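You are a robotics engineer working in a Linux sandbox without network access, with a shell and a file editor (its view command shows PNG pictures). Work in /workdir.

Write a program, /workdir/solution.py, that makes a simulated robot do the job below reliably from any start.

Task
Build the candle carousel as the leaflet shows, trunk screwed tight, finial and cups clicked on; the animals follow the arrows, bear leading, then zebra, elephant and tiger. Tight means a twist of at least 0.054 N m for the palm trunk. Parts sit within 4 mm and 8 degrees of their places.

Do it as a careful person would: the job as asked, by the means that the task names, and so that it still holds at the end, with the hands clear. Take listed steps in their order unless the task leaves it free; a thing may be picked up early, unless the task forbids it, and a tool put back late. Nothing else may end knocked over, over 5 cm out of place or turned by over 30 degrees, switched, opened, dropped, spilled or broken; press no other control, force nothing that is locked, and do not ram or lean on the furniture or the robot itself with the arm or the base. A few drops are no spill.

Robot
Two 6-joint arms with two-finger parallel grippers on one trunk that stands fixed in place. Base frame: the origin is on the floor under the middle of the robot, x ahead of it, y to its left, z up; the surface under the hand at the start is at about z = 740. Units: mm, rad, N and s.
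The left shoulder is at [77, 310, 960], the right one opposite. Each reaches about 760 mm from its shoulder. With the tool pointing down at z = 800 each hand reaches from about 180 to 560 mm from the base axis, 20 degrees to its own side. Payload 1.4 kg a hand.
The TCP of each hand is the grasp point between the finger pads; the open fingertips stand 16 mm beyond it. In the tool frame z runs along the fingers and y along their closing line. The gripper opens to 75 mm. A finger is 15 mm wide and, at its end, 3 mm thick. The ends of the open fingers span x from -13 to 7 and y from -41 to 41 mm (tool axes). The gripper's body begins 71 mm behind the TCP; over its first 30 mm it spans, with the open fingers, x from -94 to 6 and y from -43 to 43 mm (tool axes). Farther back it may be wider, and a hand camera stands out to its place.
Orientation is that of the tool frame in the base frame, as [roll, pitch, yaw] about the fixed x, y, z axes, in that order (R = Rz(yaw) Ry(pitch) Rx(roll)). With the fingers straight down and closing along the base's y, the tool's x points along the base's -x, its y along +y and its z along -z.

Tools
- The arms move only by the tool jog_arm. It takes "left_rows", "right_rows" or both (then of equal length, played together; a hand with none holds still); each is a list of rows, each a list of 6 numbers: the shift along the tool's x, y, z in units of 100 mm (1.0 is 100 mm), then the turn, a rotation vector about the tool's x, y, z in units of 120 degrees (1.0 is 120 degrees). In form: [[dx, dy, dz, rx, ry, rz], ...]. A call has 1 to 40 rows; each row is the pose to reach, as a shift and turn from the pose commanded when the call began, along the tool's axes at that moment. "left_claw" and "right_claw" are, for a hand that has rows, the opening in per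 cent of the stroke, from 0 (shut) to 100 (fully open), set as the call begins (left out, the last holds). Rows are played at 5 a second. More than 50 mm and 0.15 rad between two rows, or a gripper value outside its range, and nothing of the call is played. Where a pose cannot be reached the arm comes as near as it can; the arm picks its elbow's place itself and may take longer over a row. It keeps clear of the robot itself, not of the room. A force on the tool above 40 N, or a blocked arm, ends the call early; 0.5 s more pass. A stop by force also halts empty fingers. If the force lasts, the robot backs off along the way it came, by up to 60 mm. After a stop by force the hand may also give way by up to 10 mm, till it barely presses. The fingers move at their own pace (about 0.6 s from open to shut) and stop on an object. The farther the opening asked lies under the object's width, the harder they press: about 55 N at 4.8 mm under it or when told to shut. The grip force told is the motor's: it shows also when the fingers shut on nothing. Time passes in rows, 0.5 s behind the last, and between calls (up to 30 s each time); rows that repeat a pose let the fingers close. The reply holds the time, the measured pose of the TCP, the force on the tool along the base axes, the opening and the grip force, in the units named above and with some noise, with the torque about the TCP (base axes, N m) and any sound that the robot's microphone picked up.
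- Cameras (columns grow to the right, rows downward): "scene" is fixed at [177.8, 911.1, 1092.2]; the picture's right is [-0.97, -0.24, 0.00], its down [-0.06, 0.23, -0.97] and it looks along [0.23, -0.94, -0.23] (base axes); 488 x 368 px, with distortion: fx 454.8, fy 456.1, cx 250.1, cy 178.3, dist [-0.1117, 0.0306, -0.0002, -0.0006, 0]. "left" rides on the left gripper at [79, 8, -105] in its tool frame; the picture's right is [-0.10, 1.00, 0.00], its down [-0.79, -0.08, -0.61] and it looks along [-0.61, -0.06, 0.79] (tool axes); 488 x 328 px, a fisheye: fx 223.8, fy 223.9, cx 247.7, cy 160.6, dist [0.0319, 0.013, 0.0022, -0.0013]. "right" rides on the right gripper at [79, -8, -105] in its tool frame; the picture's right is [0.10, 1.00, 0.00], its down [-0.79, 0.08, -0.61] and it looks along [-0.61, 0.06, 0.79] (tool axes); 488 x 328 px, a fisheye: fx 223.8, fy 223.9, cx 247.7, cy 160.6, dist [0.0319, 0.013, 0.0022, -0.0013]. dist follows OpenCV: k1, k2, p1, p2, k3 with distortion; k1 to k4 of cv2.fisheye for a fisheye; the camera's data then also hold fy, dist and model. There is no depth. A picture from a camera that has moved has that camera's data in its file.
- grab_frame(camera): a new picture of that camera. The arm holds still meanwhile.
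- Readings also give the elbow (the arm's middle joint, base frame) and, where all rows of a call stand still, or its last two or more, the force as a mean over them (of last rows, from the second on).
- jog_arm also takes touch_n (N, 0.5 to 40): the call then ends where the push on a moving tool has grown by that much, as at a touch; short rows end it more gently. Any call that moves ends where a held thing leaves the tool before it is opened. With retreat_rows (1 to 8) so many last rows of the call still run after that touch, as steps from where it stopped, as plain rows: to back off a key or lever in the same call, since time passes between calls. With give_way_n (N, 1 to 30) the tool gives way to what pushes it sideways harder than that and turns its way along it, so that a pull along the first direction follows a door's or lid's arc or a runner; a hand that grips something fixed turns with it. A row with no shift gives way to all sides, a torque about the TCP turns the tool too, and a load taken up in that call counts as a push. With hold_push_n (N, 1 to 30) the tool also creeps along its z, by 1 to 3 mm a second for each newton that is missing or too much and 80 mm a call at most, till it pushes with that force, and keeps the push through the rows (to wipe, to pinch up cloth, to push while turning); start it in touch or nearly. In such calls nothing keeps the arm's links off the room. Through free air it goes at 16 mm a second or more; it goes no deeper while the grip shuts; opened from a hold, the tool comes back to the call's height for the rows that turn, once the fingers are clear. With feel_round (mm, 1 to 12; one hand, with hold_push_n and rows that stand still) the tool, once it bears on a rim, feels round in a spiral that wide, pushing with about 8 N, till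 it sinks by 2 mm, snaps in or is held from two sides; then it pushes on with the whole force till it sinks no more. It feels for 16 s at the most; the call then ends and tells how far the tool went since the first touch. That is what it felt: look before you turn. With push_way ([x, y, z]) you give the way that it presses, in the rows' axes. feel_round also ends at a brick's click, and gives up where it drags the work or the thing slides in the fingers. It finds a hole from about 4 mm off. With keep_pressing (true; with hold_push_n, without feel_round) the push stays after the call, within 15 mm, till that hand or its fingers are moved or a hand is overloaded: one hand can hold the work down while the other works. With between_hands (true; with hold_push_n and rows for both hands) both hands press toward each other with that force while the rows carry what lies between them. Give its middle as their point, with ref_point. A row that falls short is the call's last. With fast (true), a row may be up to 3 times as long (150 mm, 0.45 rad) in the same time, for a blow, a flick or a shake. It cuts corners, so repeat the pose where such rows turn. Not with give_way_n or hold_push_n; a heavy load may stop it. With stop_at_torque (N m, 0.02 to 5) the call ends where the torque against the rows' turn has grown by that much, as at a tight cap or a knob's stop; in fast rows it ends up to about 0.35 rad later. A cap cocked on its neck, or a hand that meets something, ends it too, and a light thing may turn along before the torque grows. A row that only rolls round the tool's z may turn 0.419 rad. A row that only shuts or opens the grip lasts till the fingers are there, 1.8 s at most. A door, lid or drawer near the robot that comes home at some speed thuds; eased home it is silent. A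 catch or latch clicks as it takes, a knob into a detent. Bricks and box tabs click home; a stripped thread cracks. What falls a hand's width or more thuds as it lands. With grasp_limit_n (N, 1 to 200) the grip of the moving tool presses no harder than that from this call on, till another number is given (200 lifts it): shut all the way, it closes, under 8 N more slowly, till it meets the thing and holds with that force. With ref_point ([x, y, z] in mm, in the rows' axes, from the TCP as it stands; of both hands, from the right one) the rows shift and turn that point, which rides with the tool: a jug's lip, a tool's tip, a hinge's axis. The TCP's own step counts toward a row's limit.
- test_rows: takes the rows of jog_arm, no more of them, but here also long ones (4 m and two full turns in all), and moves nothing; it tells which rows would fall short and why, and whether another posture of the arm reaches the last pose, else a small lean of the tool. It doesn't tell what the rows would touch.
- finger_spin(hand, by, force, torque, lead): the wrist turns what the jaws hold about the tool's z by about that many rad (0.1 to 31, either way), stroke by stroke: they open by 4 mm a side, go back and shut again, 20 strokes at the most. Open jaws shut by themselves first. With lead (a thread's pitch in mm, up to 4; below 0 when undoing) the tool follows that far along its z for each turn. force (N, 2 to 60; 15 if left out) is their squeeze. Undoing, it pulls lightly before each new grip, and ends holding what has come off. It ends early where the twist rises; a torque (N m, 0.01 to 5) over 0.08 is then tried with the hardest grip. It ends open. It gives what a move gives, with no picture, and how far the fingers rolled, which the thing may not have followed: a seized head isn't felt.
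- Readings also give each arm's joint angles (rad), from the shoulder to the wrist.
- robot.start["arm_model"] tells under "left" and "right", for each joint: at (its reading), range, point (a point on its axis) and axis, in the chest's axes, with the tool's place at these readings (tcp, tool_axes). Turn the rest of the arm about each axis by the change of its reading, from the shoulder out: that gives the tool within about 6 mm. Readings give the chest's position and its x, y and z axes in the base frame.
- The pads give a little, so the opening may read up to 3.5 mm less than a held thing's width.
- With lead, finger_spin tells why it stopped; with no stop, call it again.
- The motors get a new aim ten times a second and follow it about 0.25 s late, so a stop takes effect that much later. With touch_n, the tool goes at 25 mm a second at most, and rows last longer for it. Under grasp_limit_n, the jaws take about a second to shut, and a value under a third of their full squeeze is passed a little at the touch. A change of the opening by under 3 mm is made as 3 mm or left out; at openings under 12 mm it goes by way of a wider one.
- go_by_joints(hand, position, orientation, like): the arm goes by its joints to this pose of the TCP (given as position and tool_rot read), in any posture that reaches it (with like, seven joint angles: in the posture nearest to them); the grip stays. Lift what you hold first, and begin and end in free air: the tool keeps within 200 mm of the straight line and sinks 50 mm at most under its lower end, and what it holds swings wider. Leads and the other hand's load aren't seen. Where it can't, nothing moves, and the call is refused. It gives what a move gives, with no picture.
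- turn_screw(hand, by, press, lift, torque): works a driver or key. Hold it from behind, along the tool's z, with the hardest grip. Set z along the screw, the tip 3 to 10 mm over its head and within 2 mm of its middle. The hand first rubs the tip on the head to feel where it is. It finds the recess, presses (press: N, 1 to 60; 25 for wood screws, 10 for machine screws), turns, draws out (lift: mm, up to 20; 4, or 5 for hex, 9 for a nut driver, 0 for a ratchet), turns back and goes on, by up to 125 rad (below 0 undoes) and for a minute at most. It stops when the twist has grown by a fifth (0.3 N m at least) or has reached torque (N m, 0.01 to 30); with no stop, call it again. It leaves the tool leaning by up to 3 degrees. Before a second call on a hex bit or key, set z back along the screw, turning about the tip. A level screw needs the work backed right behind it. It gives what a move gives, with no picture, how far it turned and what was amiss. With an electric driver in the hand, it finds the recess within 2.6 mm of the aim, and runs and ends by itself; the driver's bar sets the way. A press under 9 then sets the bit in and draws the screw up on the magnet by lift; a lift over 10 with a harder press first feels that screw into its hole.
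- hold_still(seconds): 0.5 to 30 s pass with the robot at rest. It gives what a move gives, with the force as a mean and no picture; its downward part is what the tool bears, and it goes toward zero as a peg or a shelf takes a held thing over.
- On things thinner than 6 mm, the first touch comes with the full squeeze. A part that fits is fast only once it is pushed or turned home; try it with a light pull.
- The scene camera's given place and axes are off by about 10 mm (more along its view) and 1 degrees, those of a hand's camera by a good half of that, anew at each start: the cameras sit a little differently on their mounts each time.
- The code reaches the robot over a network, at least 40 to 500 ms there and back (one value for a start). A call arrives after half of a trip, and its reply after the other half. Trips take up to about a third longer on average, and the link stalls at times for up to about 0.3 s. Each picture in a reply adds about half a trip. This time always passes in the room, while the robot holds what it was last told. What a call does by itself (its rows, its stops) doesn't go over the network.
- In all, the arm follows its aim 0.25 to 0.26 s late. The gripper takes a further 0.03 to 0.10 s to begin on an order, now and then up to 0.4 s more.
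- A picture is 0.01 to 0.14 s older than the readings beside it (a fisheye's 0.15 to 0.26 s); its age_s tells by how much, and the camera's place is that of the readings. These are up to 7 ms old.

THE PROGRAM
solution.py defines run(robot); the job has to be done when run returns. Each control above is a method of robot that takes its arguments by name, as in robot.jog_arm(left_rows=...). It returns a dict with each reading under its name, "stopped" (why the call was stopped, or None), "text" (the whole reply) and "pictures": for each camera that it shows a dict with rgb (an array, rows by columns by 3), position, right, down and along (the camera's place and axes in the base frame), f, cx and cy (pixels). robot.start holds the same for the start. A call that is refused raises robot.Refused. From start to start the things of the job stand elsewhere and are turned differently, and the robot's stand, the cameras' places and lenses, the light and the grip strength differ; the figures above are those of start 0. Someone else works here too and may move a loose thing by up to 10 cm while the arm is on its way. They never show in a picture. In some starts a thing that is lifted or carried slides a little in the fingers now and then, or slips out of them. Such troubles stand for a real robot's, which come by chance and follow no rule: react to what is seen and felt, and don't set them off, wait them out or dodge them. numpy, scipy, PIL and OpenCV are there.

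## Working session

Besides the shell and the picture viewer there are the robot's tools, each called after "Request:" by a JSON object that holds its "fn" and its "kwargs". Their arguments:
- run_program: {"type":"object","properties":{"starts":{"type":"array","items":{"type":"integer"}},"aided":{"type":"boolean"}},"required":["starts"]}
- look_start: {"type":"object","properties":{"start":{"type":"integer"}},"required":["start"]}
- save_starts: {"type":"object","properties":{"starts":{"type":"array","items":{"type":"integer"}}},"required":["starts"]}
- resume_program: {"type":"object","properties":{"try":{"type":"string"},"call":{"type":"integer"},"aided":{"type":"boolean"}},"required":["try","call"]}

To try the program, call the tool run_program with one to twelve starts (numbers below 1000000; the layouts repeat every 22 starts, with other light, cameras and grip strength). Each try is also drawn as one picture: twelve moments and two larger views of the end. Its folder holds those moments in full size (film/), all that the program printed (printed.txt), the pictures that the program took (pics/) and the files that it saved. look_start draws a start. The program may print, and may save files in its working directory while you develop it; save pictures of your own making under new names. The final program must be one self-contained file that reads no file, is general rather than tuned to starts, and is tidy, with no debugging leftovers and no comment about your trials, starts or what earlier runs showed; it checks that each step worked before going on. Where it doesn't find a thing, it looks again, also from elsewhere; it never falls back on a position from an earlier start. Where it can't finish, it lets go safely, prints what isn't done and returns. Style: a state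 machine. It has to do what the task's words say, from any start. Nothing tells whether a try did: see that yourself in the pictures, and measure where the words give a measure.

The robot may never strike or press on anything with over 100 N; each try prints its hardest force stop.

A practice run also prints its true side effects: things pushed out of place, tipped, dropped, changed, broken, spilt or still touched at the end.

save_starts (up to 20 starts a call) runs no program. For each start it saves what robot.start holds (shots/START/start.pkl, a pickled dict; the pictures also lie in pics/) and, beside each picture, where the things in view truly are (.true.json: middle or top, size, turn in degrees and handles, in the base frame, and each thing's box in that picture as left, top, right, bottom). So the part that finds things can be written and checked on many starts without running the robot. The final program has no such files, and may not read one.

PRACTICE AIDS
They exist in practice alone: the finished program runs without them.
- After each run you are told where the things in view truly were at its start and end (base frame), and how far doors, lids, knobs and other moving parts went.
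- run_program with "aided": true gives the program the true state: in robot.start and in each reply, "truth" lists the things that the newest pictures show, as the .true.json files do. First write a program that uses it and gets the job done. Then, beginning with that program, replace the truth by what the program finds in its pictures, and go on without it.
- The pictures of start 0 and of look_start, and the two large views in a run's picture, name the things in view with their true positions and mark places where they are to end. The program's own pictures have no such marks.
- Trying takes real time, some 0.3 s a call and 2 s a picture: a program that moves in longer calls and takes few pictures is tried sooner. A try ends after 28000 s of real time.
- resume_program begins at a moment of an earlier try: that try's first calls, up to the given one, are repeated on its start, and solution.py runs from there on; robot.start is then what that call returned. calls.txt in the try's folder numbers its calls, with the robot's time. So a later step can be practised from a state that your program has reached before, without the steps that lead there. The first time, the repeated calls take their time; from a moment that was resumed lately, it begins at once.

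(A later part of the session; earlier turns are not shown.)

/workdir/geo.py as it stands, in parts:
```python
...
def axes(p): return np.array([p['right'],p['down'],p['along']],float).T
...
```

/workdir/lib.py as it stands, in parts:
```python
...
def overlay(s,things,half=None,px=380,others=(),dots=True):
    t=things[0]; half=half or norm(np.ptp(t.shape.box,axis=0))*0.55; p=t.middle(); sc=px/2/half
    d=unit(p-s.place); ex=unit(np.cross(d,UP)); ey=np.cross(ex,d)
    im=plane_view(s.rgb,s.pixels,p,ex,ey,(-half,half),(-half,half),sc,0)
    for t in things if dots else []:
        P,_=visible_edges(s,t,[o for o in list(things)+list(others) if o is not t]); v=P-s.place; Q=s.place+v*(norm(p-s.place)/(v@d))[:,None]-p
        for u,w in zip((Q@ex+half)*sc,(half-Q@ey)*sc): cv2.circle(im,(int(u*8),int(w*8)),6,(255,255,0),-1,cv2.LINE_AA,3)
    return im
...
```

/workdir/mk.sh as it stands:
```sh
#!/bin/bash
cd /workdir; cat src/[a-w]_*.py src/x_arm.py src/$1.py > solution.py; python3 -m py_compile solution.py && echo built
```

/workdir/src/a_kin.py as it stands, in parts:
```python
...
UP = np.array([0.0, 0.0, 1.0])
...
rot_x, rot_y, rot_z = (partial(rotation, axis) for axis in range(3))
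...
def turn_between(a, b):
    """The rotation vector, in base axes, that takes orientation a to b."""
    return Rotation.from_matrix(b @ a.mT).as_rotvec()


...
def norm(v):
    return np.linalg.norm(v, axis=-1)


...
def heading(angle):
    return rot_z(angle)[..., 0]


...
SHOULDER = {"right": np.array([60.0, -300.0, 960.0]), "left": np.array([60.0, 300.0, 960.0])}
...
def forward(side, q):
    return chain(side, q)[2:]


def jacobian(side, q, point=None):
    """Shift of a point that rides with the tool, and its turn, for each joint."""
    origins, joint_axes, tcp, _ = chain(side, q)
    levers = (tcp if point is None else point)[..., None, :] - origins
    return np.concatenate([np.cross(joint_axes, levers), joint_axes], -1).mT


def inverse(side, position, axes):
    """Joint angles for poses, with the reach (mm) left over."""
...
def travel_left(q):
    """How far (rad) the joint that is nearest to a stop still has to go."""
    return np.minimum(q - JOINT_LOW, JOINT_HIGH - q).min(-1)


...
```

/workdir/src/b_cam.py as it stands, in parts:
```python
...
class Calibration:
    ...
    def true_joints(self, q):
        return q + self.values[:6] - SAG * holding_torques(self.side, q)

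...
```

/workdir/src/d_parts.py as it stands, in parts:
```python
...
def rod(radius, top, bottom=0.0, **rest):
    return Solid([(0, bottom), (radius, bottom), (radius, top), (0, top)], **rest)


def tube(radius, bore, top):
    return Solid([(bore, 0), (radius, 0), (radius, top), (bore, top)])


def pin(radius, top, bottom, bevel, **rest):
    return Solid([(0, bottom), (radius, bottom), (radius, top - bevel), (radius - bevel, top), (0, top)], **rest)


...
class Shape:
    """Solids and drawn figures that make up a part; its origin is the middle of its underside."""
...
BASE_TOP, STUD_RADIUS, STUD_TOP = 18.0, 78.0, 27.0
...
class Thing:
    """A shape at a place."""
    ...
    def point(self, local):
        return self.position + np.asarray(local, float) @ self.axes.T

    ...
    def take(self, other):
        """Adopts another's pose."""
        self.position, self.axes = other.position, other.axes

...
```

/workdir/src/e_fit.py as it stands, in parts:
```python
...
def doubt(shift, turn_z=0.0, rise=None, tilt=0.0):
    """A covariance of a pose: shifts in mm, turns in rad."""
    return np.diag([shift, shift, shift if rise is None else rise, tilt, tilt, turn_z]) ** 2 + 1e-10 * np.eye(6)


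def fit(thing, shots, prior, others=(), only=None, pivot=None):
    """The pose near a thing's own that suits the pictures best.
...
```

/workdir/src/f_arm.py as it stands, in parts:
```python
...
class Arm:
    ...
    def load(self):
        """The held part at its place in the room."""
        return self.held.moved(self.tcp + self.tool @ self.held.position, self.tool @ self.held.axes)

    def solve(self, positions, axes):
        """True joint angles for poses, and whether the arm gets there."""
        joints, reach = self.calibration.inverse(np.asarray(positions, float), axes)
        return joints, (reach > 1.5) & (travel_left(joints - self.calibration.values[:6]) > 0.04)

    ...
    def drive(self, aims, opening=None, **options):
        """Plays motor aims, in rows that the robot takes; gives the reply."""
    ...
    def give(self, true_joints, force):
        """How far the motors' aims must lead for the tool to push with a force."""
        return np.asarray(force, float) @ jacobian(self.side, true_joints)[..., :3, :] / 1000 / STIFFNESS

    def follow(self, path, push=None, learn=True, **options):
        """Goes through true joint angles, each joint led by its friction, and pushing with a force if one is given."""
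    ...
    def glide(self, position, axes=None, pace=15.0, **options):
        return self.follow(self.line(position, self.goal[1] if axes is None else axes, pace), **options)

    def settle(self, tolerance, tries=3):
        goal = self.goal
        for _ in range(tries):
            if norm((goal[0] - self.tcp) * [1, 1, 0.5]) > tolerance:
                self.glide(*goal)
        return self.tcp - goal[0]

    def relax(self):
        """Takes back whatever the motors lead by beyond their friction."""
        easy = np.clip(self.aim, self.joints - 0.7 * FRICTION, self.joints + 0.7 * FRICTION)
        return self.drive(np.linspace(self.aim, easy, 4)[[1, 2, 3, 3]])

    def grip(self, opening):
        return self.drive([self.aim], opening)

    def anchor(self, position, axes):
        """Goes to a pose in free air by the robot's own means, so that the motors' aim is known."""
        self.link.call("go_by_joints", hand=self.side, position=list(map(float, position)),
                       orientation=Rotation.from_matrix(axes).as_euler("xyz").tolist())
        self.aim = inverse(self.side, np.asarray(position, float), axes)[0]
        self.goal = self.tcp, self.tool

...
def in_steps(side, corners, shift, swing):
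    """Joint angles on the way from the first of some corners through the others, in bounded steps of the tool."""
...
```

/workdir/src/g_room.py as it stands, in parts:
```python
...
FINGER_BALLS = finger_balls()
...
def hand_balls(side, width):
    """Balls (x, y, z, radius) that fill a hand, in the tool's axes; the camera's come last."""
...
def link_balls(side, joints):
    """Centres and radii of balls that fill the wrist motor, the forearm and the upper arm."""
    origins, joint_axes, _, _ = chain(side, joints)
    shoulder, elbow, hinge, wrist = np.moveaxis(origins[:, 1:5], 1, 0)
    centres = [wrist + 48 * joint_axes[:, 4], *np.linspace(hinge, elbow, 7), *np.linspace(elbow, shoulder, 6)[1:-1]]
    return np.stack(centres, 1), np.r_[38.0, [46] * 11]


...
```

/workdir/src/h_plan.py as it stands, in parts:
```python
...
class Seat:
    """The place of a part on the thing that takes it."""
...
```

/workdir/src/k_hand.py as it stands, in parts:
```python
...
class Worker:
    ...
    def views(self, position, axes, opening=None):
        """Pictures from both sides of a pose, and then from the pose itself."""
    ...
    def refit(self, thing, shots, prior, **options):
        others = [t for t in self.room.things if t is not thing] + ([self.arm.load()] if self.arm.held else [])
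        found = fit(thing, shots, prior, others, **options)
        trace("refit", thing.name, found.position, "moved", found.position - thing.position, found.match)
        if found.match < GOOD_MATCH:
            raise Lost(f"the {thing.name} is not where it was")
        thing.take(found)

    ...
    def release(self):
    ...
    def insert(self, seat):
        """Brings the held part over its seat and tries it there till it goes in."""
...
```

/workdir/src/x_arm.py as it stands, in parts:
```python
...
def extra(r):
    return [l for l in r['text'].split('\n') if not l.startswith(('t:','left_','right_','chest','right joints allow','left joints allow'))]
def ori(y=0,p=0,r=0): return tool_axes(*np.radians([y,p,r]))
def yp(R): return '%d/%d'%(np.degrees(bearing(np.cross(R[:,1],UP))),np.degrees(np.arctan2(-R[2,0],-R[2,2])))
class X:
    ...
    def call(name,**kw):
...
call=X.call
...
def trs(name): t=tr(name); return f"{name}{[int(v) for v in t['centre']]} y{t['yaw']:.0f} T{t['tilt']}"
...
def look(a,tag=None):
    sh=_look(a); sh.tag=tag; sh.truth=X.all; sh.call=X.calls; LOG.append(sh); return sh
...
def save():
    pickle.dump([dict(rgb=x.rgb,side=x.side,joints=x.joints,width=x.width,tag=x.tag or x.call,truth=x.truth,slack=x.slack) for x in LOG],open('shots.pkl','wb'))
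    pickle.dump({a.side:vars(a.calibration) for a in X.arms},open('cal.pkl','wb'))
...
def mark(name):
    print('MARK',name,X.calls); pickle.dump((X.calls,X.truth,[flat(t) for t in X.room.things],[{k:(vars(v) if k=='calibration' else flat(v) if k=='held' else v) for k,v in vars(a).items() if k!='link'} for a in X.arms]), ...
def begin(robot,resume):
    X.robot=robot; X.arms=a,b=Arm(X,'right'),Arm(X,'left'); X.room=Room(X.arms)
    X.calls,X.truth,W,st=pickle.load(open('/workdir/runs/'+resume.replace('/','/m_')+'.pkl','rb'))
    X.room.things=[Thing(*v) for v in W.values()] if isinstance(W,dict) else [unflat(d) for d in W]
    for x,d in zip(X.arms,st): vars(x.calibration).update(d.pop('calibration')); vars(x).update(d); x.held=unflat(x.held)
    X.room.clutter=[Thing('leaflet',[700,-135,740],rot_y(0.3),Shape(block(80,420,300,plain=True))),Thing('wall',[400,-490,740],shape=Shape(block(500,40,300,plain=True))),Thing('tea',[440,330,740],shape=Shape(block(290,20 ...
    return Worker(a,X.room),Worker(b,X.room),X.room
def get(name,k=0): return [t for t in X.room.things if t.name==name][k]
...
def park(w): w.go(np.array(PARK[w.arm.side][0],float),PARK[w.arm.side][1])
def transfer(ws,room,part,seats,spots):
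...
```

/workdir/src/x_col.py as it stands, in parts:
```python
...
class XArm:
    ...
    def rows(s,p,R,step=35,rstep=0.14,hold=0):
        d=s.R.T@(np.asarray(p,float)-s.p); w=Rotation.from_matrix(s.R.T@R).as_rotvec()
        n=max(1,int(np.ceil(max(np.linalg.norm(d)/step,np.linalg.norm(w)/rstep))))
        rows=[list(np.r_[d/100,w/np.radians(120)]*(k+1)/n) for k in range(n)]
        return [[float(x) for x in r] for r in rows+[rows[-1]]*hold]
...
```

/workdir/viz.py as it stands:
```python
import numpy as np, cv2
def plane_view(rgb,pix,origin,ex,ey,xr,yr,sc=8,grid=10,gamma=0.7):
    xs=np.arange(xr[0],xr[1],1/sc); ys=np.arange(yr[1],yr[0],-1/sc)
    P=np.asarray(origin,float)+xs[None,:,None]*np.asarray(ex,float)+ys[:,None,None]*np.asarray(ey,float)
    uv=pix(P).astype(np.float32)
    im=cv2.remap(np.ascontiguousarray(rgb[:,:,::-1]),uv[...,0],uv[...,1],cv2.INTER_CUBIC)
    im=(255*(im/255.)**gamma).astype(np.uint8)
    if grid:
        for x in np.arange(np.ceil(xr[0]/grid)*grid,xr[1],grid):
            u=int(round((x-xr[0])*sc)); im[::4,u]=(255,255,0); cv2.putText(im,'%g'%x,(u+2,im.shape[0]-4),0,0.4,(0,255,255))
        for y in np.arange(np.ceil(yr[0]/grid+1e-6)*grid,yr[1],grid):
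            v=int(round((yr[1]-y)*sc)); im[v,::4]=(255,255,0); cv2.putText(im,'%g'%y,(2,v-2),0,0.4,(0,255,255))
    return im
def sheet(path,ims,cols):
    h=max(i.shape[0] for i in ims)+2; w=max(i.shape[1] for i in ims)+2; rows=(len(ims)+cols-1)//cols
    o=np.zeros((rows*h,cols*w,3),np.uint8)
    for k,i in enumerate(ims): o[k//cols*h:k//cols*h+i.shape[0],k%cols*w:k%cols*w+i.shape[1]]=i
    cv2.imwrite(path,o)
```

Request:
{"fn": "resume_program", "kwargs": {"try": "032_start32", "call": 111, "aided": true}}

```text
start 32: the program ran to its end; ended at 163 s after 22 calls; force stops 0; side effects: carousel cup0 is still touched; picture: runs/034_start32/film.png
truly, at the start (base frame, mm): carousel base middle [433.0, -115.0, 770.0], turned -90.0 degrees; brass collar middle [355.0, -245.0, 748.0], turned 118.0 degrees; carousel turntable middle [556.0, -384.0, 761.0], turned 95.0 degrees; wooden tiger middle [368.0, 178.0, 758.0], turned 9.0 degrees; wooden elephant middle [629.0, 182.0, 760.0], turned 52.0 degrees; wooden zebra middle [260.0, -157.0, 763.0], turned 68.0 degrees; wooden bear middle [292.0, -47.0, 758.0], turned -60.0 degrees; palm crown middle [284.0, -294.0, 751.0], turned 97.0 degrees; carousel fan middle [407.0, -352.0, 754.0], turned 95.0 degrees; thin red candle middle [318.0, 106.0, 779.0], turned 84.0 degrees; thin red candle middle [368.0, 101.0, 779.0], turned 84.0 degrees; thin red candle middle [417.0, 96.0, 779.0], turned 84.0 degrees; thin red candle middle [467.0, 91.0, 779.0], turned 84.0 degrees; palm trunk middle [517.0, 36.0, 813.0], turned 84.0 degrees; brass finial middle [492.0, 175.0, 750.0], turned 9.0 degrees; candle cup middle [603.0, 104.0, 755.0], turned -146.0 degrees
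truly, at the end (base frame, mm): carousel base middle [434.0, -116.0, 770.0], turned -90.0 degrees; brass collar middle [355.0, -245.0, 748.0], turned 118.0 degrees; carousel turntable middle [556.0, -384.0, 761.0], turned 95.0 degrees; wooden tiger middle [368.0, 178.0, 758.0], turned 9.0 degrees; wooden elephant middle [629.0, 182.0, 760.0], turned 52.0 degrees; wooden zebra middle [260.0, -157.0, 763.0], turned 68.0 degrees; wooden bear middle [292.0, -47.0, 758.0], turned -60.0 degrees; palm crown middle [284.0, -294.0, 751.0], turned 97.0 degrees; carousel fan middle [407.0, -352.0, 754.0], turned 95.0 degrees; thin red candle middle [318.0, 106.0, 779.0], turned 84.0 degrees; thin red candle middle [368.0, 101.0, 779.0], turned 84.0 degrees; thin red candle middle [417.0, 96.0, 779.0], turned 84.0 degrees; thin red candle middle [467.0, 91.0, 779.0], turned 84.0 degrees; palm trunk middle [517.0, 36.0, 813.0], turned 84.0 degrees; brass finial middle [492.0, 175.0, 750.0], turned 9.0 degrees; candle cup middle [379.0, -61.0, 775.0], turned -164.0 degrees
{}
5 [ 2. 20. 22. 83.  2. -2.] 40 [-1.5  1.7 -2.4] [ 1.7 -2.4  1.7] [([378.0, -60.0, 775.0], [759.0, 790.0], 1)] []
10 [  3.  45.  42. 162.   6.  -2.] 79 [-2.7  2.6 -4.2] [ 2.8 -3.   5.5] [([378.0, -60.0, 774.0], [759.0, 790.0], 1)] []
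   [114 jog_arm] stopped in row 3 (left hand): the arm was blocked; the commanded pose is now the measured one [] None
12 [  4.  62.  47. 209.   9.  -2.] [-0.2 -1.  -0.1] [-0.1 -0.2 -0.8]
{'give_way_n': 30}
5 [-1. 20. 22. 85.  4. -1.] 40 [-1.6  1.3 -2.9] [ 1.2 -2.1  2.6] [([378.0, -60.0, 774.0], [759.0, 790.0], 1)] []
10 [  1.  45.  41. 162.   7.  -2.] 78 [-3.   2.7 -4.8] [ 2.  -3.3  6.2] [([378.0, -60.0, 774.0], [759.0, 790.0], 1)] []
   [119 jog_arm] stopped in row 3 (left hand): the arm was blocked; the commanded pose is now the measured one [] None
12 [  0.  64.  45. 207.   7.  -3.] [-0.3 -0.4 -0.6] [ 1.2 -1.  -0.3]
{'fast': True}
5 [ 0. 20. 24. 83.  4.  0.] 40 [-1.3  1.  -2.6] [ 0.4 -1.   3.6] [([378.0, -60.0, 774.0], [759.0, 790.0], 1)] []
10 [  1.  45.  46. 156.   7.  -1.] 79 [-2.8  2.4 -4.5] [ 2.3 -2.7  6.1] [([378.0, -60.0, 774.0], [759.0, 790.0], 1)] []
   [124 jog_arm] stopped in row 3 (left hand): the arm was blocked; the commanded pose is now the measured one [] None
12 [  1.  61.  49. 207.   9.   2.] [-0.1 -0.8 -0.9] [-0.7 -0.3 -0.4]
{'stop_at_torque': 5}
5 [ 0. 21. 26. 81.  3. -1.] 41 [-1.2 -0.2 -1.8] [ 2.1 -3.2  2.4] [([378.0, -60.0, 774.0], [759.0, 790.0], 1)] []
10 [ -0.  41.  44. 165.   4.   0.] 79 [-2.8  1.8 -4.8] [ 3.5 -3.3  6.4] [([378.0, -60.0, 774.0], [759.0, 790.0], 1)] []
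   [129 jog_arm] stopped in row 3 (left hand): the arm was blocked; the commanded pose is now the measured one [] None
12 [  1.  59.  48. 216.   4.  -1.] [ 0.1 -1.4 -0.4] [ 0.1 -0.3 -0.2]
[([379.0, -61.0, 775.0], [759.0, 790.0], 1)]
MARK pressed 133
```

```bash
cd /workdir; cat > src/x_e27.py <<'EOF'
def cups(): return [(t['centre'],t['foot_top_z'],t['tilt']) for t in X.all or [] if 'cup' in t['name']]
def run(robot):
    try:
        ws=begin(robot,'032_start32/in'); room=ws[2]; R,L=ws[:2]; B=get('base'); a=L.arm
        c=L.release(); a.glide(a.tcp+50*UP); park(L); a=R.arm
        c.take(Thing('cup',[376.9,-59.5,759])); axes=ori(35,12)
        S=R.views(c.point([0,0,60]),axes,32); R.refit(c,S,doubt(1.5,0,1))
        p=c.point([0,0,23])-axes@[0,0,8]; a.glide(p+15*UP,axes); a.glide(p); a.settle(0.5); a.grip(0); p=a.tcp.copy(); print(a.width,cups()); mark('gripped')
        q=a.true_joints.copy(); base=a.aim.copy(); fix=np.zeros(6)
        for F in (4,8,12,15,18,21,24,28,32,36,40):
            g=a.give(q,-F*UP)
            r=a.drive(np.r_[np.linspace(a.aim,base+fix+g,3)[1:],[base+fix+g]]); print(F,((a.aim-a.joints)*1e3).round(),'%.0f'%norm(forward(a.side,a.aim)[0]-forward(a.side,a.joints)[0]),a.tcp-p,a.force,cups())
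            fix-=0.7*np.linalg.solve(jacobian(a.side,q),np.r_[(a.tcp-p)*[1,1,0],0,0,0])
            if r.get('heard'): break
        a.look(); print(cups()); a.relax(); mark('pressed')
    finally: save()
EOF
./mk.sh x_e27
```

```text
built
```

Request:
{"fn": "resume_program", "kwargs": {"try": "032_start32", "call": 111, "aided": true}}

```text
start 32: the program ran to its end; ended at 168 s after 26 calls; force stops 0; side effects: carousel cup0 is still touched; picture: runs/035_start32/film.png
truly, at the start (base frame, mm): carousel base middle [433.0, -115.0, 770.0], turned -90.0 degrees; brass collar middle [355.0, -245.0, 748.0], turned 118.0 degrees; carousel turntable middle [556.0, -384.0, 761.0], turned 95.0 degrees; wooden tiger middle [368.0, 178.0, 758.0], turned 9.0 degrees; wooden elephant middle [629.0, 182.0, 760.0], turned 52.0 degrees; wooden zebra middle [260.0, -157.0, 763.0], turned 68.0 degrees; wooden bear middle [292.0, -47.0, 758.0], turned -60.0 degrees; palm crown middle [284.0, -294.0, 751.0], turned 97.0 degrees; carousel fan middle [407.0, -352.0, 754.0], turned 95.0 degrees; thin red candle middle [318.0, 106.0, 779.0], turned 84.0 degrees; thin red candle middle [368.0, 101.0, 779.0], turned 84.0 degrees; thin red candle middle [417.0, 96.0, 779.0], turned 84.0 degrees; thin red candle middle [467.0, 91.0, 779.0], turned 84.0 degrees; palm trunk middle [517.0, 36.0, 813.0], turned 84.0 degrees; brass finial middle [492.0, 175.0, 750.0], turned 9.0 degrees; candle cup middle [603.0, 104.0, 755.0], turned -146.0 degrees
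truly, at the end (base frame, mm): carousel base middle [433.0, -115.0, 770.0], turned -90.0 degrees; brass collar middle [355.0, -245.0, 748.0], turned 118.0 degrees; carousel turntable middle [556.0, -384.0, 761.0], turned 95.0 degrees; wooden tiger middle [368.0, 178.0, 758.0], turned 9.0 degrees; wooden elephant middle [629.0, 182.0, 760.0], turned 52.0 degrees; wooden zebra middle [260.0, -157.0, 763.0], turned 68.0 degrees; wooden bear middle [292.0, -47.0, 758.0], turned -60.0 degrees; palm crown middle [284.0, -294.0, 751.0], turned 97.0 degrees; carousel fan middle [407.0, -352.0, 754.0], turned 95.0 degrees; thin red candle middle [318.0, 106.0, 779.0], turned 84.0 degrees; thin red candle middle [368.0, 101.0, 779.0], turned 84.0 degrees; thin red candle middle [417.0, 96.0, 779.0], turned 84.0 degrees; thin red candle middle [467.0, 91.0, 779.0], turned 84.0 degrees; palm trunk middle [517.0, 36.0, 813.0], turned 84.0 degrees; brass finial middle [492.0, 175.0, 750.0], turned 9.0 degrees; candle cup middle [378.0, -60.0, 773.0], turned -165.0 degrees
  122 refit cup [376.6 -59.  759.9] moved [-0.3  0.5  0.9] 0.77
16.0 [([378.0, -60.0, 775.0], [760.0, 790.0], 0)]
MARK gripped 128
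4 [-1.  8.  6.  5. -2.  4.] 7 [-0.5 -0.5 -1. ] [0.  0.1 0.5] [([378.0, -60.0, 774.0], [759.0, 789.0], 0)]
8 [-1. 25. 16. 10. -3.  4.] 18 [-0.7 -0.6 -1.4] [1.5 0.6 5.1] [([378.0, -60.0, 774.0], [759.0, 789.0], 0)]
12 [-2. 41. 26. 13. -4.  5.] 29 [-0.9 -0.7 -1.8] [-0.1  0.5 10.2] [([378.0, -60.0, 774.0], [759.0, 789.0], 0)]
15 [-2. 55. 28. 24. -7.  4.] 37 [-1.1 -0.5 -2.4] [ 0.3 -0.6 11.1] [([378.0, -60.0, 774.0], [759.0, 789.0], 0)]
18 [-1. 68. 34. 25. -9.  3.] 45 [-1.7 -0.7 -2.8] [-0.2 -0.1 14.4] [([378.0, -60.0, 774.0], [759.0, 789.0], 0)]
21 [ -3.  79.  43.  24. -10.   4.] 53 [-1.7 -0.7 -3.2] [-0.2 -0.3 16.2] [([378.0, -60.0, 774.0], [759.0, 789.0], 0)]
   [135 jog_arm] None ['heard: snap'] snap
24 [ -4.  89.  50.  28. -10.   3.] 60 [-1.4 -0.6 -4.4] [-0.7  1.2 18.7] [([378.0, -60.0, 773.0], [758.0, 788.0], 0)]
[([378.0, -60.0, 773.0], [758.0, 788.0], 0)]
MARK pressed 137
```

```bash
cd /workdir; cat > src/x_e28.py <<'EOF'
def cups(): return [(t['centre'],t['foot_top_z'],t['tilt']) for t in X.all or [] if 'cup' in t['name']]
def run(robot):
    try:
        ws=begin(robot,'032_start32/in'); room=ws[2]; R,L=ws[:2]; B=get('base'); a=L.arm
        p=a.tcp.copy(); axes=a.tool
        for F,n,hold,opt in ((11,2,8,{}),(14,1,6,{}),(18,1,6,{}),(14,1,4,dict(hold_push_n=1)),(20,1,4,dict(hold_push_n=10)),(28,1,4,dict(hold_push_n=18))):
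          q=a.true_joints.copy(); base=a.joints.copy(); g=a.give(q,-F*UP); t0=X.last['t']; r={}
          if opt: opt['push_way']=(forward(a.side,a.aim)[1].T@-UP).tolist()
          print('--',F,opt,'rows',len(in_steps(a.side,np.array([a.aim,base+g]),45,0.14)),'dist %.0f'%norm(forward(a.side,base+g)[0]-forward(a.side,base)[0]))
          try:
              r=a.drive(np.r_[np.linspace(a.aim,base+g,n+1)[1:],[base+g]*hold],**opt); print(((a.aim-a.joints)*1e3).round(),a.tcp-p,a.force,cups(),[e for e in extra(r) if 'so far' not in e])
          except Trouble as e: print(a.tcp-p,a.force,cups())
          print('dt %.1f'%(X.last['t']-t0))
          if X.last.get('heard'): break
          a.anchor(*forward(a.side,a.joints)) if opt else a.relax(); a.glide(p,axes,learn=False)
        a.look(); print(cups())
    finally: save()
EOF
./mk.sh x_e28
```

```text
built
```

Request:
{"fn": "resume_program", "kwargs": {"try": "032_start32", "call": 111, "aided": true}}

```text
start 32: the program crashed; ended at 135 s after 0 calls; force stops 0; side effects: carousel cup0 is still touched; picture: runs/036_start32/film.png
truly, at the start (base frame, mm): carousel base middle [433.0, -115.0, 770.0], turned -90.0 degrees; brass collar middle [355.0, -245.0, 748.0], turned 118.0 degrees; carousel turntable middle [556.0, -384.0, 761.0], turned 95.0 degrees; wooden tiger middle [368.0, 178.0, 758.0], turned 9.0 degrees; wooden elephant middle [629.0, 182.0, 760.0], turned 52.0 degrees; wooden zebra middle [260.0, -157.0, 763.0], turned 68.0 degrees; wooden bear middle [292.0, -47.0, 758.0], turned -60.0 degrees; palm crown middle [284.0, -294.0, 751.0], turned 97.0 degrees; carousel fan middle [407.0, -352.0, 754.0], turned 95.0 degrees; thin red candle middle [318.0, 106.0,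 779.0], turned 84.0 degrees; thin red candle middle [368.0, 101.0, 779.0], turned 84.0 degrees; thin red candle middle [417.0, 96.0, 779.0], turned 84.0 degrees; thin red candle middle [467.0, 91.0, 779.0], turned 84.0 degrees; palm trunk middle [517.0, 36.0, 813.0], turned 84.0 degrees; brass finial middle [492.0, 175.0, 750.0], turned 9.0 degrees; candle cup middle [603.0, 104.0, 755.0], turned -146.0 degrees
truly, at the end (base frame, mm): carousel base middle [433.0, -115.0, 770.0], turned -90.0 degrees; brass collar middle [355.0, -245.0, 748.0], turned 118.0 degrees; carousel turntable middle [556.0, -384.0, 761.0], turned 95.0 degrees; wooden tiger middle [368.0, 178.0, 758.0], turned 9.0 degrees; wooden elephant middle [629.0, 182.0, 760.0], turned 52.0 degrees; wooden zebra middle [260.0, -157.0, 763.0], turned 68.0 degrees; wooden bear middle [292.0, -47.0, 758.0], turned -60.0 degrees; palm crown middle [284.0, -294.0, 751.0], turned 97.0 degrees; carousel fan middle [407.0, -352.0, 754.0], turned 95.0 degrees; thin red candle middle [318.0, 106.0, 779.0], turned 84.0 degrees; thin red candle middle [368.0, 101.0, 779.0], turned 84.0 degrees; thin red candle middle [417.0, 96.0, 779.0], turned 84.0 degrees; thin red candle middle [467.0, 91.0, 779.0], turned 84.0 degrees; palm trunk middle [517.0, 36.0, 813.0], turned 84.0 degrees; brass finial middle [492.0, 175.0, 750.0], turned 9.0 degrees; candle cup middle [378.0, -60.0, 775.0], turned -164.0 degrees
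Traceback (most recent call last):
  File "solution.py", line 1353, in run
    q=a.true_joints.copy(); base=a.joints.copy(); g=a.give(q,-F*UP); t0=X.last['t']; r={}
                                                                        ^^^^^^
AttributeError: type object 'X' has no attribute 'last'
```

```bash
cd /workdir; sed -i 's/    X.robot=robot; X.arms=a,b=Arm(X,.right.),Arm(X,.left.); X.room=Room(X.arms)/&; X.last=robot.start/' src/x_arm.py; ./mk.sh x_e28
```

```text
built
```

Request:
{"fn": "resume_program", "kwargs": {"try": "032_start32", "call": 111, "aided": true}}

```text
start 32: the program ran to its end; ended at 164 s after 17 calls; force stops 0; side effects: carousel cup0 is still touched; picture: runs/037_start32/film.png
truly, at the start (base frame, mm): carousel base middle [433.0, -115.0, 770.0], turned -90.0 degrees; brass collar middle [355.0, -245.0, 748.0], turned 118.0 degrees; carousel turntable middle [556.0, -384.0, 761.0], turned 95.0 degrees; wooden tiger middle [368.0, 178.0, 758.0], turned 9.0 degrees; wooden elephant middle [629.0, 182.0, 760.0], turned 52.0 degrees; wooden zebra middle [260.0, -157.0, 763.0], turned 68.0 degrees; wooden bear middle [292.0, -47.0, 758.0], turned -60.0 degrees; palm crown middle [284.0, -294.0, 751.0], turned 97.0 degrees; carousel fan middle [407.0, -352.0, 754.0], turned 95.0 degrees; thin red candle middle [318.0, 106.0, 779.0], turned 84.0 degrees; thin red candle middle [368.0, 101.0, 779.0], turned 84.0 degrees; thin red candle middle [417.0, 96.0, 779.0], turned 84.0 degrees; thin red candle middle [467.0, 91.0, 779.0], turned 84.0 degrees; palm trunk middle [517.0, 36.0, 813.0], turned 84.0 degrees; brass finial middle [492.0, 175.0, 750.0], turned 9.0 degrees; candle cup middle [603.0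, 104.0, 755.0], turned -146.0 degrees
truly, at the end (base frame, mm): carousel base middle [433.0, -116.0, 770.0], turned -90.0 degrees; brass collar middle [355.0, -245.0, 748.0], turned 118.0 degrees; carousel turntable middle [556.0, -384.0, 761.0], turned 95.0 degrees; wooden tiger middle [368.0, 178.0, 758.0], turned 9.0 degrees; wooden elephant middle [629.0, 182.0, 760.0], turned 52.0 degrees; wooden zebra middle [260.0, -157.0, 763.0], turned 68.0 degrees; wooden bear middle [292.0, -47.0, 758.0], turned -60.0 degrees; palm crown middle [284.0, -294.0, 751.0], turned 97.0 degrees; carousel fan middle [407.0, -352.0, 754.0], turned 95.0 degrees; thin red candle middle [318.0, 106.0, 779.0], turned 84.0 degrees; thin red candle middle [368.0, 101.0, 779.0], turned 84.0 degrees; thin red candle middle [417.0, 96.0, 779.0], turned 84.0 degrees; thin red candle middle [467.0, 91.0, 779.0], turned 84.0 degrees; palm trunk middle [517.0, 36.0, 813.0], turned 84.0 degrees; brass finial middle [492.0, 175.0, 750.0], turned 9.0 degrees; candle cup middle [378.0, -60.0, 773.0], turned -163.0 degrees
-- 11 {} rows 3 dist 94
[  2.  45.  47. 187.   7.  -3.] [-3.   2.9 -4.5] [ 2.2 -3.2  6.5] [([378.0, -59.0, 774.0], [759.0, 789.0], 1)] []
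dt 3.1
-- 14 {} rows 3 dist 118
   [115 jog_arm] stopped in row 9 (left hand): the arm was blocked; the commanded pose is now the measured one [] None
[ 0.3 -1.   0.8] [0.4 0.  0.4] [([379.0, -61.0, 775.0], [760.0, 791.0], 1)]
dt 2.9
-- 18 {} rows 4 dist 151
   [118 jog_arm] stopped in row 10 (left hand): the arm was blocked; the commanded pose is now the measured one [] None
[-0.5  0.  -1.8] [-2.4  4.8  6.5] [([378.0, -60.0, 774.0], [759.0, 790.0], 2)]
dt 3.1
-- 14 {'hold_push_n': 1, 'push_way': [0.7882956738580672, 0.013294717729015203, 0.6151529737042336]} rows 3 dist 117
   [121 jog_arm] stopped in row 7 (left hand): the arm was blocked; the commanded pose is now the measured one [] None
[ 1.4 -2.4  2.2] [-0.3  0.9  0.2] [([380.0, -62.0, 777.0], [762.0, 792.0], 1)]
dt 2.5
-- 20 {'hold_push_n': 10, 'push_way': [0.7849551466955389, 0.013413041543089432, 0.6194073845158357]} rows 4 dist 168
   [124 jog_arm] stopped in row 8 (left hand): the arm was blocked; the commanded pose is now the measured one [] None
[ 0.7 -1.5 -1.4] [-0.8  0.5  2. ] [([380.0, -62.0, 775.0], [759.0, 790.0], 2)]
dt 2.6
-- 28 {'hold_push_n': 18, 'push_way': [0.7882956738580672, 0.013294717729015155, 0.6151529737042336]} rows 6 dist 231
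   [127 jog_arm] stopped in row 10 (left hand): the arm was blocked; the commanded pose is now the measured one ['heard: snap'] snap
[-1.7 -0.3 -3.7] [-2.3  3.3  4.8] [([378.0, -60.0, 773.0], [758.0, 788.0], 0)]
dt 3.1
[([378.0, -60.0, 773.0], [758.0, 788.0], 0)]
```

```bash
cd /workdir
cat > src/x_e29.py <<'EOF'
def run(robot):
    try:
        ws=begin(robot,'029_start32/pressed'); room=ws[2]; R,L=ws[:2]; B=get('base'); a=L.arm
        get('fan').shape=Shape(tube(11,3.3,28),rod(66,13,plain=True),pin(3,38,28,1))
        p=a.tcp.copy(); axes=a.tool
        for F in (20,24,28,32,36):
            rest=a.joints.copy(); top=rest+a.give(a.true_joints,-F*UP); r=a.drive([top]*3+[rest]*2); print(F,a.tcp-p,a.force,trs('base'))
            if r.get('heard'): break
        a.look(); mark('clicked')
        c=B.position; ang=np.radians(np.arange(1,15)*3); path,ok=a.solve(c+rot_z(ang)@(a.tcp-c),rot_z(ang)@a.tool); print(ok)
        a.follow(path,learn=False); print(a.tcp-a.goal[0],np.degrees(turn_between(a.goal[1],a.tool)),a.force,trs('base'),trs('turntable'),trs('fan')); a.look()
        cup=L.release(); B.axes=rot_z(ang[-1])@B.axes; cup.take(Thing('cup',B.point(STUD_RADIUS*heading(-3*np.pi/4)+[0,0,18]))); print(cup.position,a.tcp)
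        print(trs('base')); mark('turned')
        seats=[Seat('candle',cup,[0,0,14])]
        w,seat=transfer(ws,room,get('candle',2),seats,np.array([[300,-60],[330,-270],[450,-300],[492,175.]])); a=w.arm; mark('held')
        p=w.insert(seat); print(yp(a.tool)); a.glide(p+3*UP,pace=4,learn=False); print(a.tcp-p,a.force); w.release(); a.look(); park(w)
    finally: save()
EOF
./mk.sh x_e29
```

```text
built
```

Request:
{"fn": "resume_program", "kwargs": {"try": "029_start32", "call": 655, "aided": true}}

```text
start 32: the program crashed; ended at 961 s after 4 calls; force stops 0; side effects: carousel cup1 is still touched; picture: runs/038_start32/film.png
truly, at the start (base frame, mm): carousel base middle [433.0, -115.0, 770.0], turned -90.0 degrees; brass collar middle [355.0, -245.0, 748.0], turned 118.0 degrees; carousel turntable middle [556.0, -384.0, 761.0], turned 95.0 degrees; wooden tiger middle [368.0, 178.0, 758.0], turned 9.0 degrees; wooden elephant middle [629.0, 182.0, 760.0], turned 52.0 degrees; wooden zebra middle [260.0, -157.0, 763.0], turned 68.0 degrees; wooden bear middle [292.0, -47.0, 758.0], turned -60.0 degrees; palm crown middle [284.0, -294.0, 751.0], turned 97.0 degrees; carousel fan middle [407.0, -352.0, 754.0], turned 95.0 degrees; thin red candle middle [318.0, 106.0, 779.0], turned 84.0 degrees; thin red candle middle [368.0, 101.0, 779.0], turned 84.0 degrees; thin red candle middle [417.0, 96.0, 779.0], turned 84.0 degrees; thin red candle middle [467.0, 91.0, 779.0], turned 84.0 degrees; palm trunk middle [517.0, 36.0, 813.0], turned 84.0 degrees; brass finial middle [492.0, 175.0, 750.0], turned 9.0 degrees; candle cup middle [603.0, 104.0, 755.0], turned -146.0 degrees
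truly, at the end (base frame, mm): carousel base middle [427.0, -110.0, 770.0], turned -90.0 degrees; brass collar middle [427.0, -110.0, 766.0], turned 44.0 degrees; carousel turntable middle [427.0, -110.0, 795.0], turned 140.0 degrees; wooden tiger middle [368.0, 178.0, 758.0], turned 9.0 degrees; wooden elephant middle [629.0, 182.0, 760.0], turned 52.0 degrees; wooden zebra middle [260.0, -157.0, 763.0], turned 68.0 degrees; wooden bear middle [456.0, -132.0, 796.0], turned 50.0 degrees; palm crown middle [427.0, -110.0, 889.0], turned 90.0 degrees; carousel fan middle [427.0, -110.0, 914.0], turned 136.0 degrees; thin red candle middle [318.0, 106.0, 779.0], turned 84.0 degrees; thin red candle middle [368.0, 101.0, 779.0], turned 84.0 degrees; thin red candle middle [417.0, 96.0, 779.0], turned 84.0 degrees; thin red candle middle [472.0, 93.0, 779.0], turned 85.0 degrees; palm trunk middle [427.0, -110.0, 873.0], turned 156.0 degrees; brass finial middle [428.0, -110.0, 942.0], turned 116.0 degrees; candle cup middle [603.0, 104.0, 755.0], turned -146.0 degrees
20 [-0.2  0.1  0.2] [-1.9  1.9  2.4] base[432, -115, 770] y-90 T0
24 [-0.   0.7  0.2] [-0.8  2.3  2.8] base[432, -115, 770] y-90 T0
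28 [-1.4  1.8  0.5] [-0.8  0.8  0.9] base[432, -115, 770] y-90 T0
   [659 jog_arm] stopped in row 8 (left hand): the arm was blocked; the commanded pose is now the measured one ["left hand out of reach, approached as far as the arm can: row 7 (row 7: the arm would meet the robot's body; short by 37.0 mm and 0.122 rad)"] None
Traceback (most recent call last):
  File "solution.py", line 1353, in run
    rest=a.joints.copy(); top=rest+a.give(a.true_joints,-F*UP); r=a.drive([top]*3+[rest]*2); print(F,a.tcp-p,a.force,trs('base'))
                                                                  ~~~~~~~^^^^^^^^^^^^^^^^^^
  File "solution.py", line 822, in drive
    raise Trouble(f"the {self.side} arm stopped: {reply['stopped'] or 'out of reach'}")
<run_path>.Trouble: the left arm stopped: stopped in row 8 (left hand): the arm was blocked; the commanded pose is now the measured one
```

```bash
cd /workdir; cat > g13.py <<'EOF'
from prof import *
ims=[]
for run,k,p in (('029_start32',-1,[376.6,-60,759]),('030_start32',0,[376.6,-60,759]),('030_start32',1,[376.6,-60,759]),('034_start32',-1,[376.9,-59.5,759]),('037_start32',-1,[376.9,-59.5,759]),('035_start32',2,[376.9,-59.5,759])):
    S,c=load(run); s=S[k]; t=Thing('cup',p); f=fit(t,[s],doubt(1.5,0,1.5,0.01)); print(run,f.position,f.match,s.tcp)
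    ims.append(overlay(s,[f],half=26,px=400,dots=False))
sheet('v/a.png',ims,3)
EOF
python3 g13.py
```

```text
029_start32 [375.01 -60.42 754.41] 0.6896265502065694 [367.64 -51.68 783.96]
030_start32 [375.84 -59.68 759.1 ] 0.6868828278817898 [370.79 -54.09 789.05]
030_start32 [375.97 -59.17 757.88] 0.6466323144949288 [373.67 -58.09 784.65]
034_start32 [377.65 -59.52 759.78] 0.5910452343399328 [371.91 -53.3  792.5 ]
037_start32 [376.19 -59.46 757.93] 0.7516691601774586 [370.15 -53.34 789.7 ]
035_start32 [376.68 -58.8  760.3 ] 0.7991200106385759 [376.67 -59.91 817.73]
```

View /workdir/v/a.png

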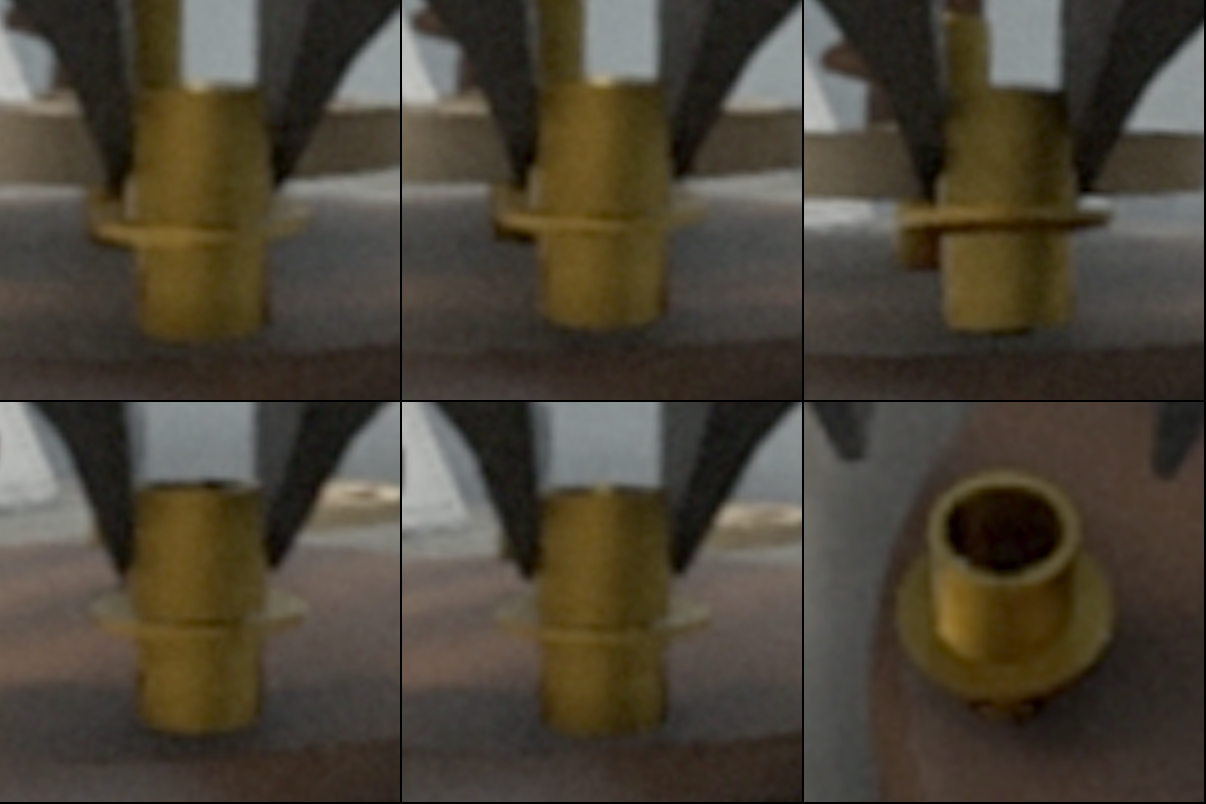

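```bash
cd /workdir; cat g8.py; cat > src/x_e30.py <<'EOF'
def run(robot):
    ws=begin(robot,'014_start32/cal'); room=ws[2]; R,L=ws[:2]
    for w in (R,L): w.arm.anchor(np.array([330,SHOULDER[w.arm.side][1],1000.]),ori(0,10))
    rng=np.random.default_rng(1); out=[]
    def ok(a,q):
        o,A=forward(a.side,a.aim); P,T=forward(a.side,np.array([q])); rows=np.c_[(P-o)@A/100,turn_between(np.eye(3),A.T@T)/np.radians(120)]
        t=robot.test_rows(**{a.side+'_rows':rows.tolist()})['text']; return t
    while len(out)<70:
        a=(R,L)[rng.integers(2)].arm; y=rng.uniform(-330,200); z=rng.uniform(560,800); T=ori(rng.uniform(-90,90),rng.uniform(-5,55))
        xs=np.arange(120,420,4.); Q,reach=inverse(a.side,np.c_[xs,xs*0+y,xs*0+z],T[None]); good=(reach>5)&(travel_left(Q)>0.06)
        if not good[:55].all(): continue
        lo,hi=0,54
        t=ok(a,Q[hi])
        if 'body' in t: out.append((a.side,Q[hi],'far')); continue
        while hi-lo>1:
            m=(lo+hi)//2; t=ok(a,Q[m])
            if 'body' in t: lo=m
            else: hi=m
        out.append((a.side,Q[hi],hi))
    print(t); pickle.dump(out,open('body.pkl','wb'))
EOF
./mk.sh x_e30
```

```text
from lib import *
import time
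def layout(st):
    T={}
    for f in glob.glob(f'shots/{st}/pics/*.true.json'):
        j=json.load(open(f)); j=j if isinstance(j,list) else j.get('things',j)
        for t in j: T[(t['name'],tuple(t['centre']))]=t
    return truth_things(T.values())
def arms():
    A=[Arm(None,s) for s in SIDES]
    for a,y in zip(A,(-320,380)):
        a.joints=inverse(a.side,np.array([280.,y,1000]),tool_axes(0,0.3))[0]; a.locate()
    return A
def yp(R): return '%d/%d'%(np.degrees(bearing(np.cross(R[:,1],UP))),np.degrees(np.arctan2(-R[2,0],-R[2,2])))
if __name__=='__main__':
  for st in (1,11,17):
    A=arms(); room=Room(A); room.things=layout(st)
    for t in room.things:
        if t.name in GRIPS and not t.tilt:
            H=Holds.of(t.name); o=[]; t0=time.time()
            for a in A:
                c,P,R=H.rate(room,a,t,PICK_SLACK,(0,25)); k=(c+H.costs).argmin(); o.append('%s n%d %.1f %s'%(a.side[0],np.isfinite(c).sum(),c[k]+H.costs[k],yp(R[k])))
                if np.isfinite(c[k]):
                    t1=time.time(); p=room.route(a,a.solve(P[k]+[0,0,25],R[k])[0],H.widths[k]+14); o.append('route %d %.2fs'%(len(p),time.time()-t1))
            print(st,t.name,t.position[:2].round(),o,'%.2f'%(time.time()-t0))
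built
```

Request:
{"fn": "resume_program", "kwargs": {"try": "014_start32", "call": 60}}

```text
start 32: the program ran to its end; ended at 110 s after 481 calls; force stops 0; side effects: none; picture: runs/039_start32/film.png
truly, at the start (base frame, mm): carousel base middle [433.0, -115.0, 770.0], turned -90.0 degrees; brass collar middle [355.0, -245.0, 748.0], turned 118.0 degrees; carousel turntable middle [556.0, -384.0, 761.0], turned 95.0 degrees; wooden tiger middle [368.0, 178.0, 758.0], turned 9.0 degrees; wooden elephant middle [629.0, 182.0, 760.0], turned 52.0 degrees; wooden zebra middle [260.0, -157.0, 763.0], turned 68.0 degrees; wooden bear middle [292.0, -47.0, 758.0], turned -60.0 degrees; palm crown middle [284.0, -294.0, 751.0], turned 97.0 degrees; carousel fan middle [407.0, -352.0, 754.0], turned 95.0 degrees; thin red candle middle [318.0, 106.0, 779.0], turned 84.0 degrees; thin red candle middle [368.0, 101.0, 779.0], turned 84.0 degrees; thin red candle middle [417.0, 96.0, 779.0], turned 84.0 degrees; thin red candle middle [467.0, 91.0, 779.0], turned 84.0 degrees; palm trunk middle [517.0, 36.0, 813.0], turned 84.0 degrees; brass finial middle [492.0, 175.0, 750.0], turned 9.0 degrees; candle cup middle [603.0, 104.0, 755.0], turned -146.0 degrees
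truly, at the end (base frame, mm): carousel base middle [433.0, -115.0, 770.0], turned -90.0 degrees; brass collar middle [355.0, -245.0, 748.0], turned 118.0 degrees; carousel turntable middle [556.0, -384.0, 761.0], turned 95.0 degrees; wooden tiger middle [368.0, 178.0, 758.0], turned 9.0 degrees; wooden elephant middle [629.0, 182.0, 760.0], turned 52.0 degrees; wooden zebra middle [260.0, -157.0, 763.0], turned 68.0 degrees; wooden bear middle [292.0, -47.0, 758.0], turned -60.0 degrees; palm crown middle [284.0, -294.0, 751.0], turned 97.0 degrees; carousel fan middle [407.0, -352.0, 754.0], turned 95.0 degrees; thin red candle middle [318.0, 106.0, 779.0], turned 84.0 degrees; thin red candle middle [368.0, 101.0, 779.0], turned 84.0 degrees; thin red candle middle [417.0, 96.0, 779.0], turned 84.0 degrees; thin red candle middle [467.0, 91.0, 779.0], turned 84.0 degrees; palm trunk middle [517.0, 36.0, 813.0], turned 84.0 degrees; brass finial middle [492.0, 175.0, 750.0], turned 9.0 degrees; candle cup middle [603.0, 104.0, 755.0], turned -146.0 degrees
every row is in reach
```

```bash
cd /workdir; cat > g14.py <<'EOF'
from lib import *
D=pickle.load(open('runs/039_start32/body.pkl','rb')); rows=[]
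for side,q,k in D:
    p,T=forward(side,q); b=hand_balls(side,75); c=p+b[:,:3]@T.T; l,r=link_balls(side,q[None]); C=np.vstack([c,l[0,:8]]); R=np.r_[b[:,3],r[:8]]
    m=C[:,0]-R; m[C[:,2]-R>850]=999; i=m.argmin(); n=len(b)
    rows.append((C[i,2],side[0],k,m[i],C[i,1],'cam' if n-4<=i<n else 'link%d'%(i-n) if i>=n else 'fing' if i<2*len(FINGER_BALLS) else 'palm',p))
for r in sorted(rows,key=lambda r:r[0]): print('z %.0f'%r[0],r[1],r[2],'x %.0f y %.0f'%r[3:5],r[5],r[6].round())
EOF
python3 g14.py
```

```text
z 623 l 50 x 159 y -38 cam [320. -67. 610.]
z 632 r 23 x 152 y -299 fing [ 212. -292.  578.]
z 633 r 44 x 140 y -186 cam [ 296. -197.  584.]
z 634 r 42 x 144 y -138 cam [288. -83. 582.]
z 638 r 46 x 144 y 111 cam [304. 138. 610.]
z 670 l 40 x 146 y -138 cam [ 280. -107.  585.]
z 675 l 42 x 146 y 44 cam [288.  22. 599.]
z 677 l 36 x 151 y 33 cam [264. -47. 598.]
z 688 r 48 x 153 y -16 cam [312.  22. 669.]
z 689 l 50 x 157 y -207 cam [ 320. -228.  689.]
z 691 l 42 x 149 y 197 cam [288. 189. 607.]
z 691 r 50 x 156 y -119 cam [ 320. -114.  676.]
z 692 r 39 x 147 y 134 cam [276. 108. 599.]
z 697 r 35 x 148 y -212 cam [ 260. -225.  585.]
z 703 l 30 x 154 y 53 cam [240. -57. 633.]
z 708 r 31 x 154 y -128 cam [244. -43. 611.]
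z 708 r 34 x 152 y -247 cam [ 256. -164.  621.]
z 717 r 34 x 152 y -186 cam [ 256. -210.  599.]
z 719 l 43 x 152 y 57 cam [292.  10. 651.]
z 721 r 32 x 150 y 44 cam [248.  33. 598.]
z 721 l 47 x 154 y -163 cam [ 308. -212.  695.]
z 721 r 30 x 154 y -399 cam [ 240. -328.  611.]
z 721 r 39 x 154 y -175 cam [ 276. -222.  628.]
z 728 r 28 x 162 y 22 fing [232.  38. 689.]
z 728 r 50 x 158 y 66 cam [320.  94. 714.]
z 728 r 35 x 151 y 103 cam [260. 101. 612.]
z 730 r 23 x 150 y 2 cam [212.  77. 611.]
z 734 r 42 x 151 y 56 cam [288.  55. 648.]
z 738 l 46 x 154 y -4 cam [304. -35. 680.]
z 744 r 47 x 154 y -96 cam [ 308. -105.  688.]
z 745 r 47 x 155 y -7 cam [308. -12. 687.]
z 747 r 22 x 149 y -126 fing [ 208. -139.  693.]
z 748 l 39 x 156 y 104 cam [276.  99. 642.]
z 750 r 37 x 153 y -129 cam [268. -66. 659.]
z 753 r 49 x 160 y -50 cam [316.   0. 746.]
z 755 l 23 x 152 y 6 fing [212.  14. 700.]
z 759 l 49 x 159 y -158 cam [ 316. -207.  762.]
z 761 l 39 x 158 y 193 cam [276. 193. 654.]
z 762 l 32 x 164 y 71 cam [248. -59. 741.]
z 766 l 36 x 157 y -84 cam [ 264. -167.  683.]
z 773 l 35 x 159 y 152 cam [260.  32. 749.]
z 778 l 42 x 157 y -124 cam [ 288. -159.  690.]
z 791 l 36 x 159 y 53 cam [264. -33. 709.]
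z 798 r 49 x 161 y -55 cam [316. -44. 746.]
z 804 l 40 x 158 y 144 cam [280.  53. 753.]
z 811 l 39 x 158 y -109 cam [ 276. -191.  740.]
z 811 r 28 x 170 y 62 fing [232.  58. 759.]
z 812 l 45 x 161 y -17 cam [300. -74. 749.]
z 812 l 27 x 162 y 185 cam [228.  74. 727.]
z 813 l 32 x 155 y -60 cam [ 248. -151.  725.]
z 817 l 41 x 158 y -70 cam [ 284. -169.  800.]
z 817 r 40 x 162 y -143 cam [ 280. -171.  713.]
z 819 r 38 x 159 y -134 cam [272. -24. 793.]
z 820 l 47 x 162 y -69 cam [ 308. -106.  759.]
z 821 r 40 x 160 y -100 cam [280.  -9. 767.]
z 838 l 35 x 160 y 53 cam [260.  63. 716.]
z 848 l 21 x 169 y -177 fing [ 204. -126.  797.]
z 851 r 17 x 165 y 32 fing [188.  89. 800.]
z 852 l 41 x 161 y -27 cam [284. -25. 749.]
z 853 l 47 x 161 y 140 cam [308. 158. 784.]
z 853 r 39 x 156 y 104 cam [276. 190. 791.]
z 859 r 24 x 146 y -244 cam [ 216. -180.  758.]
z 860 l 37 x 155 y 17 link3 [ 268. -107.  566.]
z 862 l 29 x 159 y 212 cam [236.  97. 791.]
z 868 l 31 x 162 y 4 link2 [ 244. -126.  617.]
z 874 r 34 x 168 y -15 palm [256.  92. 721.]
z 886 l 42 x 166 y 103 link2 [288. -42. 663.]
z 889 r 30 x 152 y -67 link1 [240.  17. 663.]
z 890 r 37 x 153 y 13 link3 [268. 133. 593.]
z 891 r 33 x 162 y -25 link2 [252. 112. 646.]
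```

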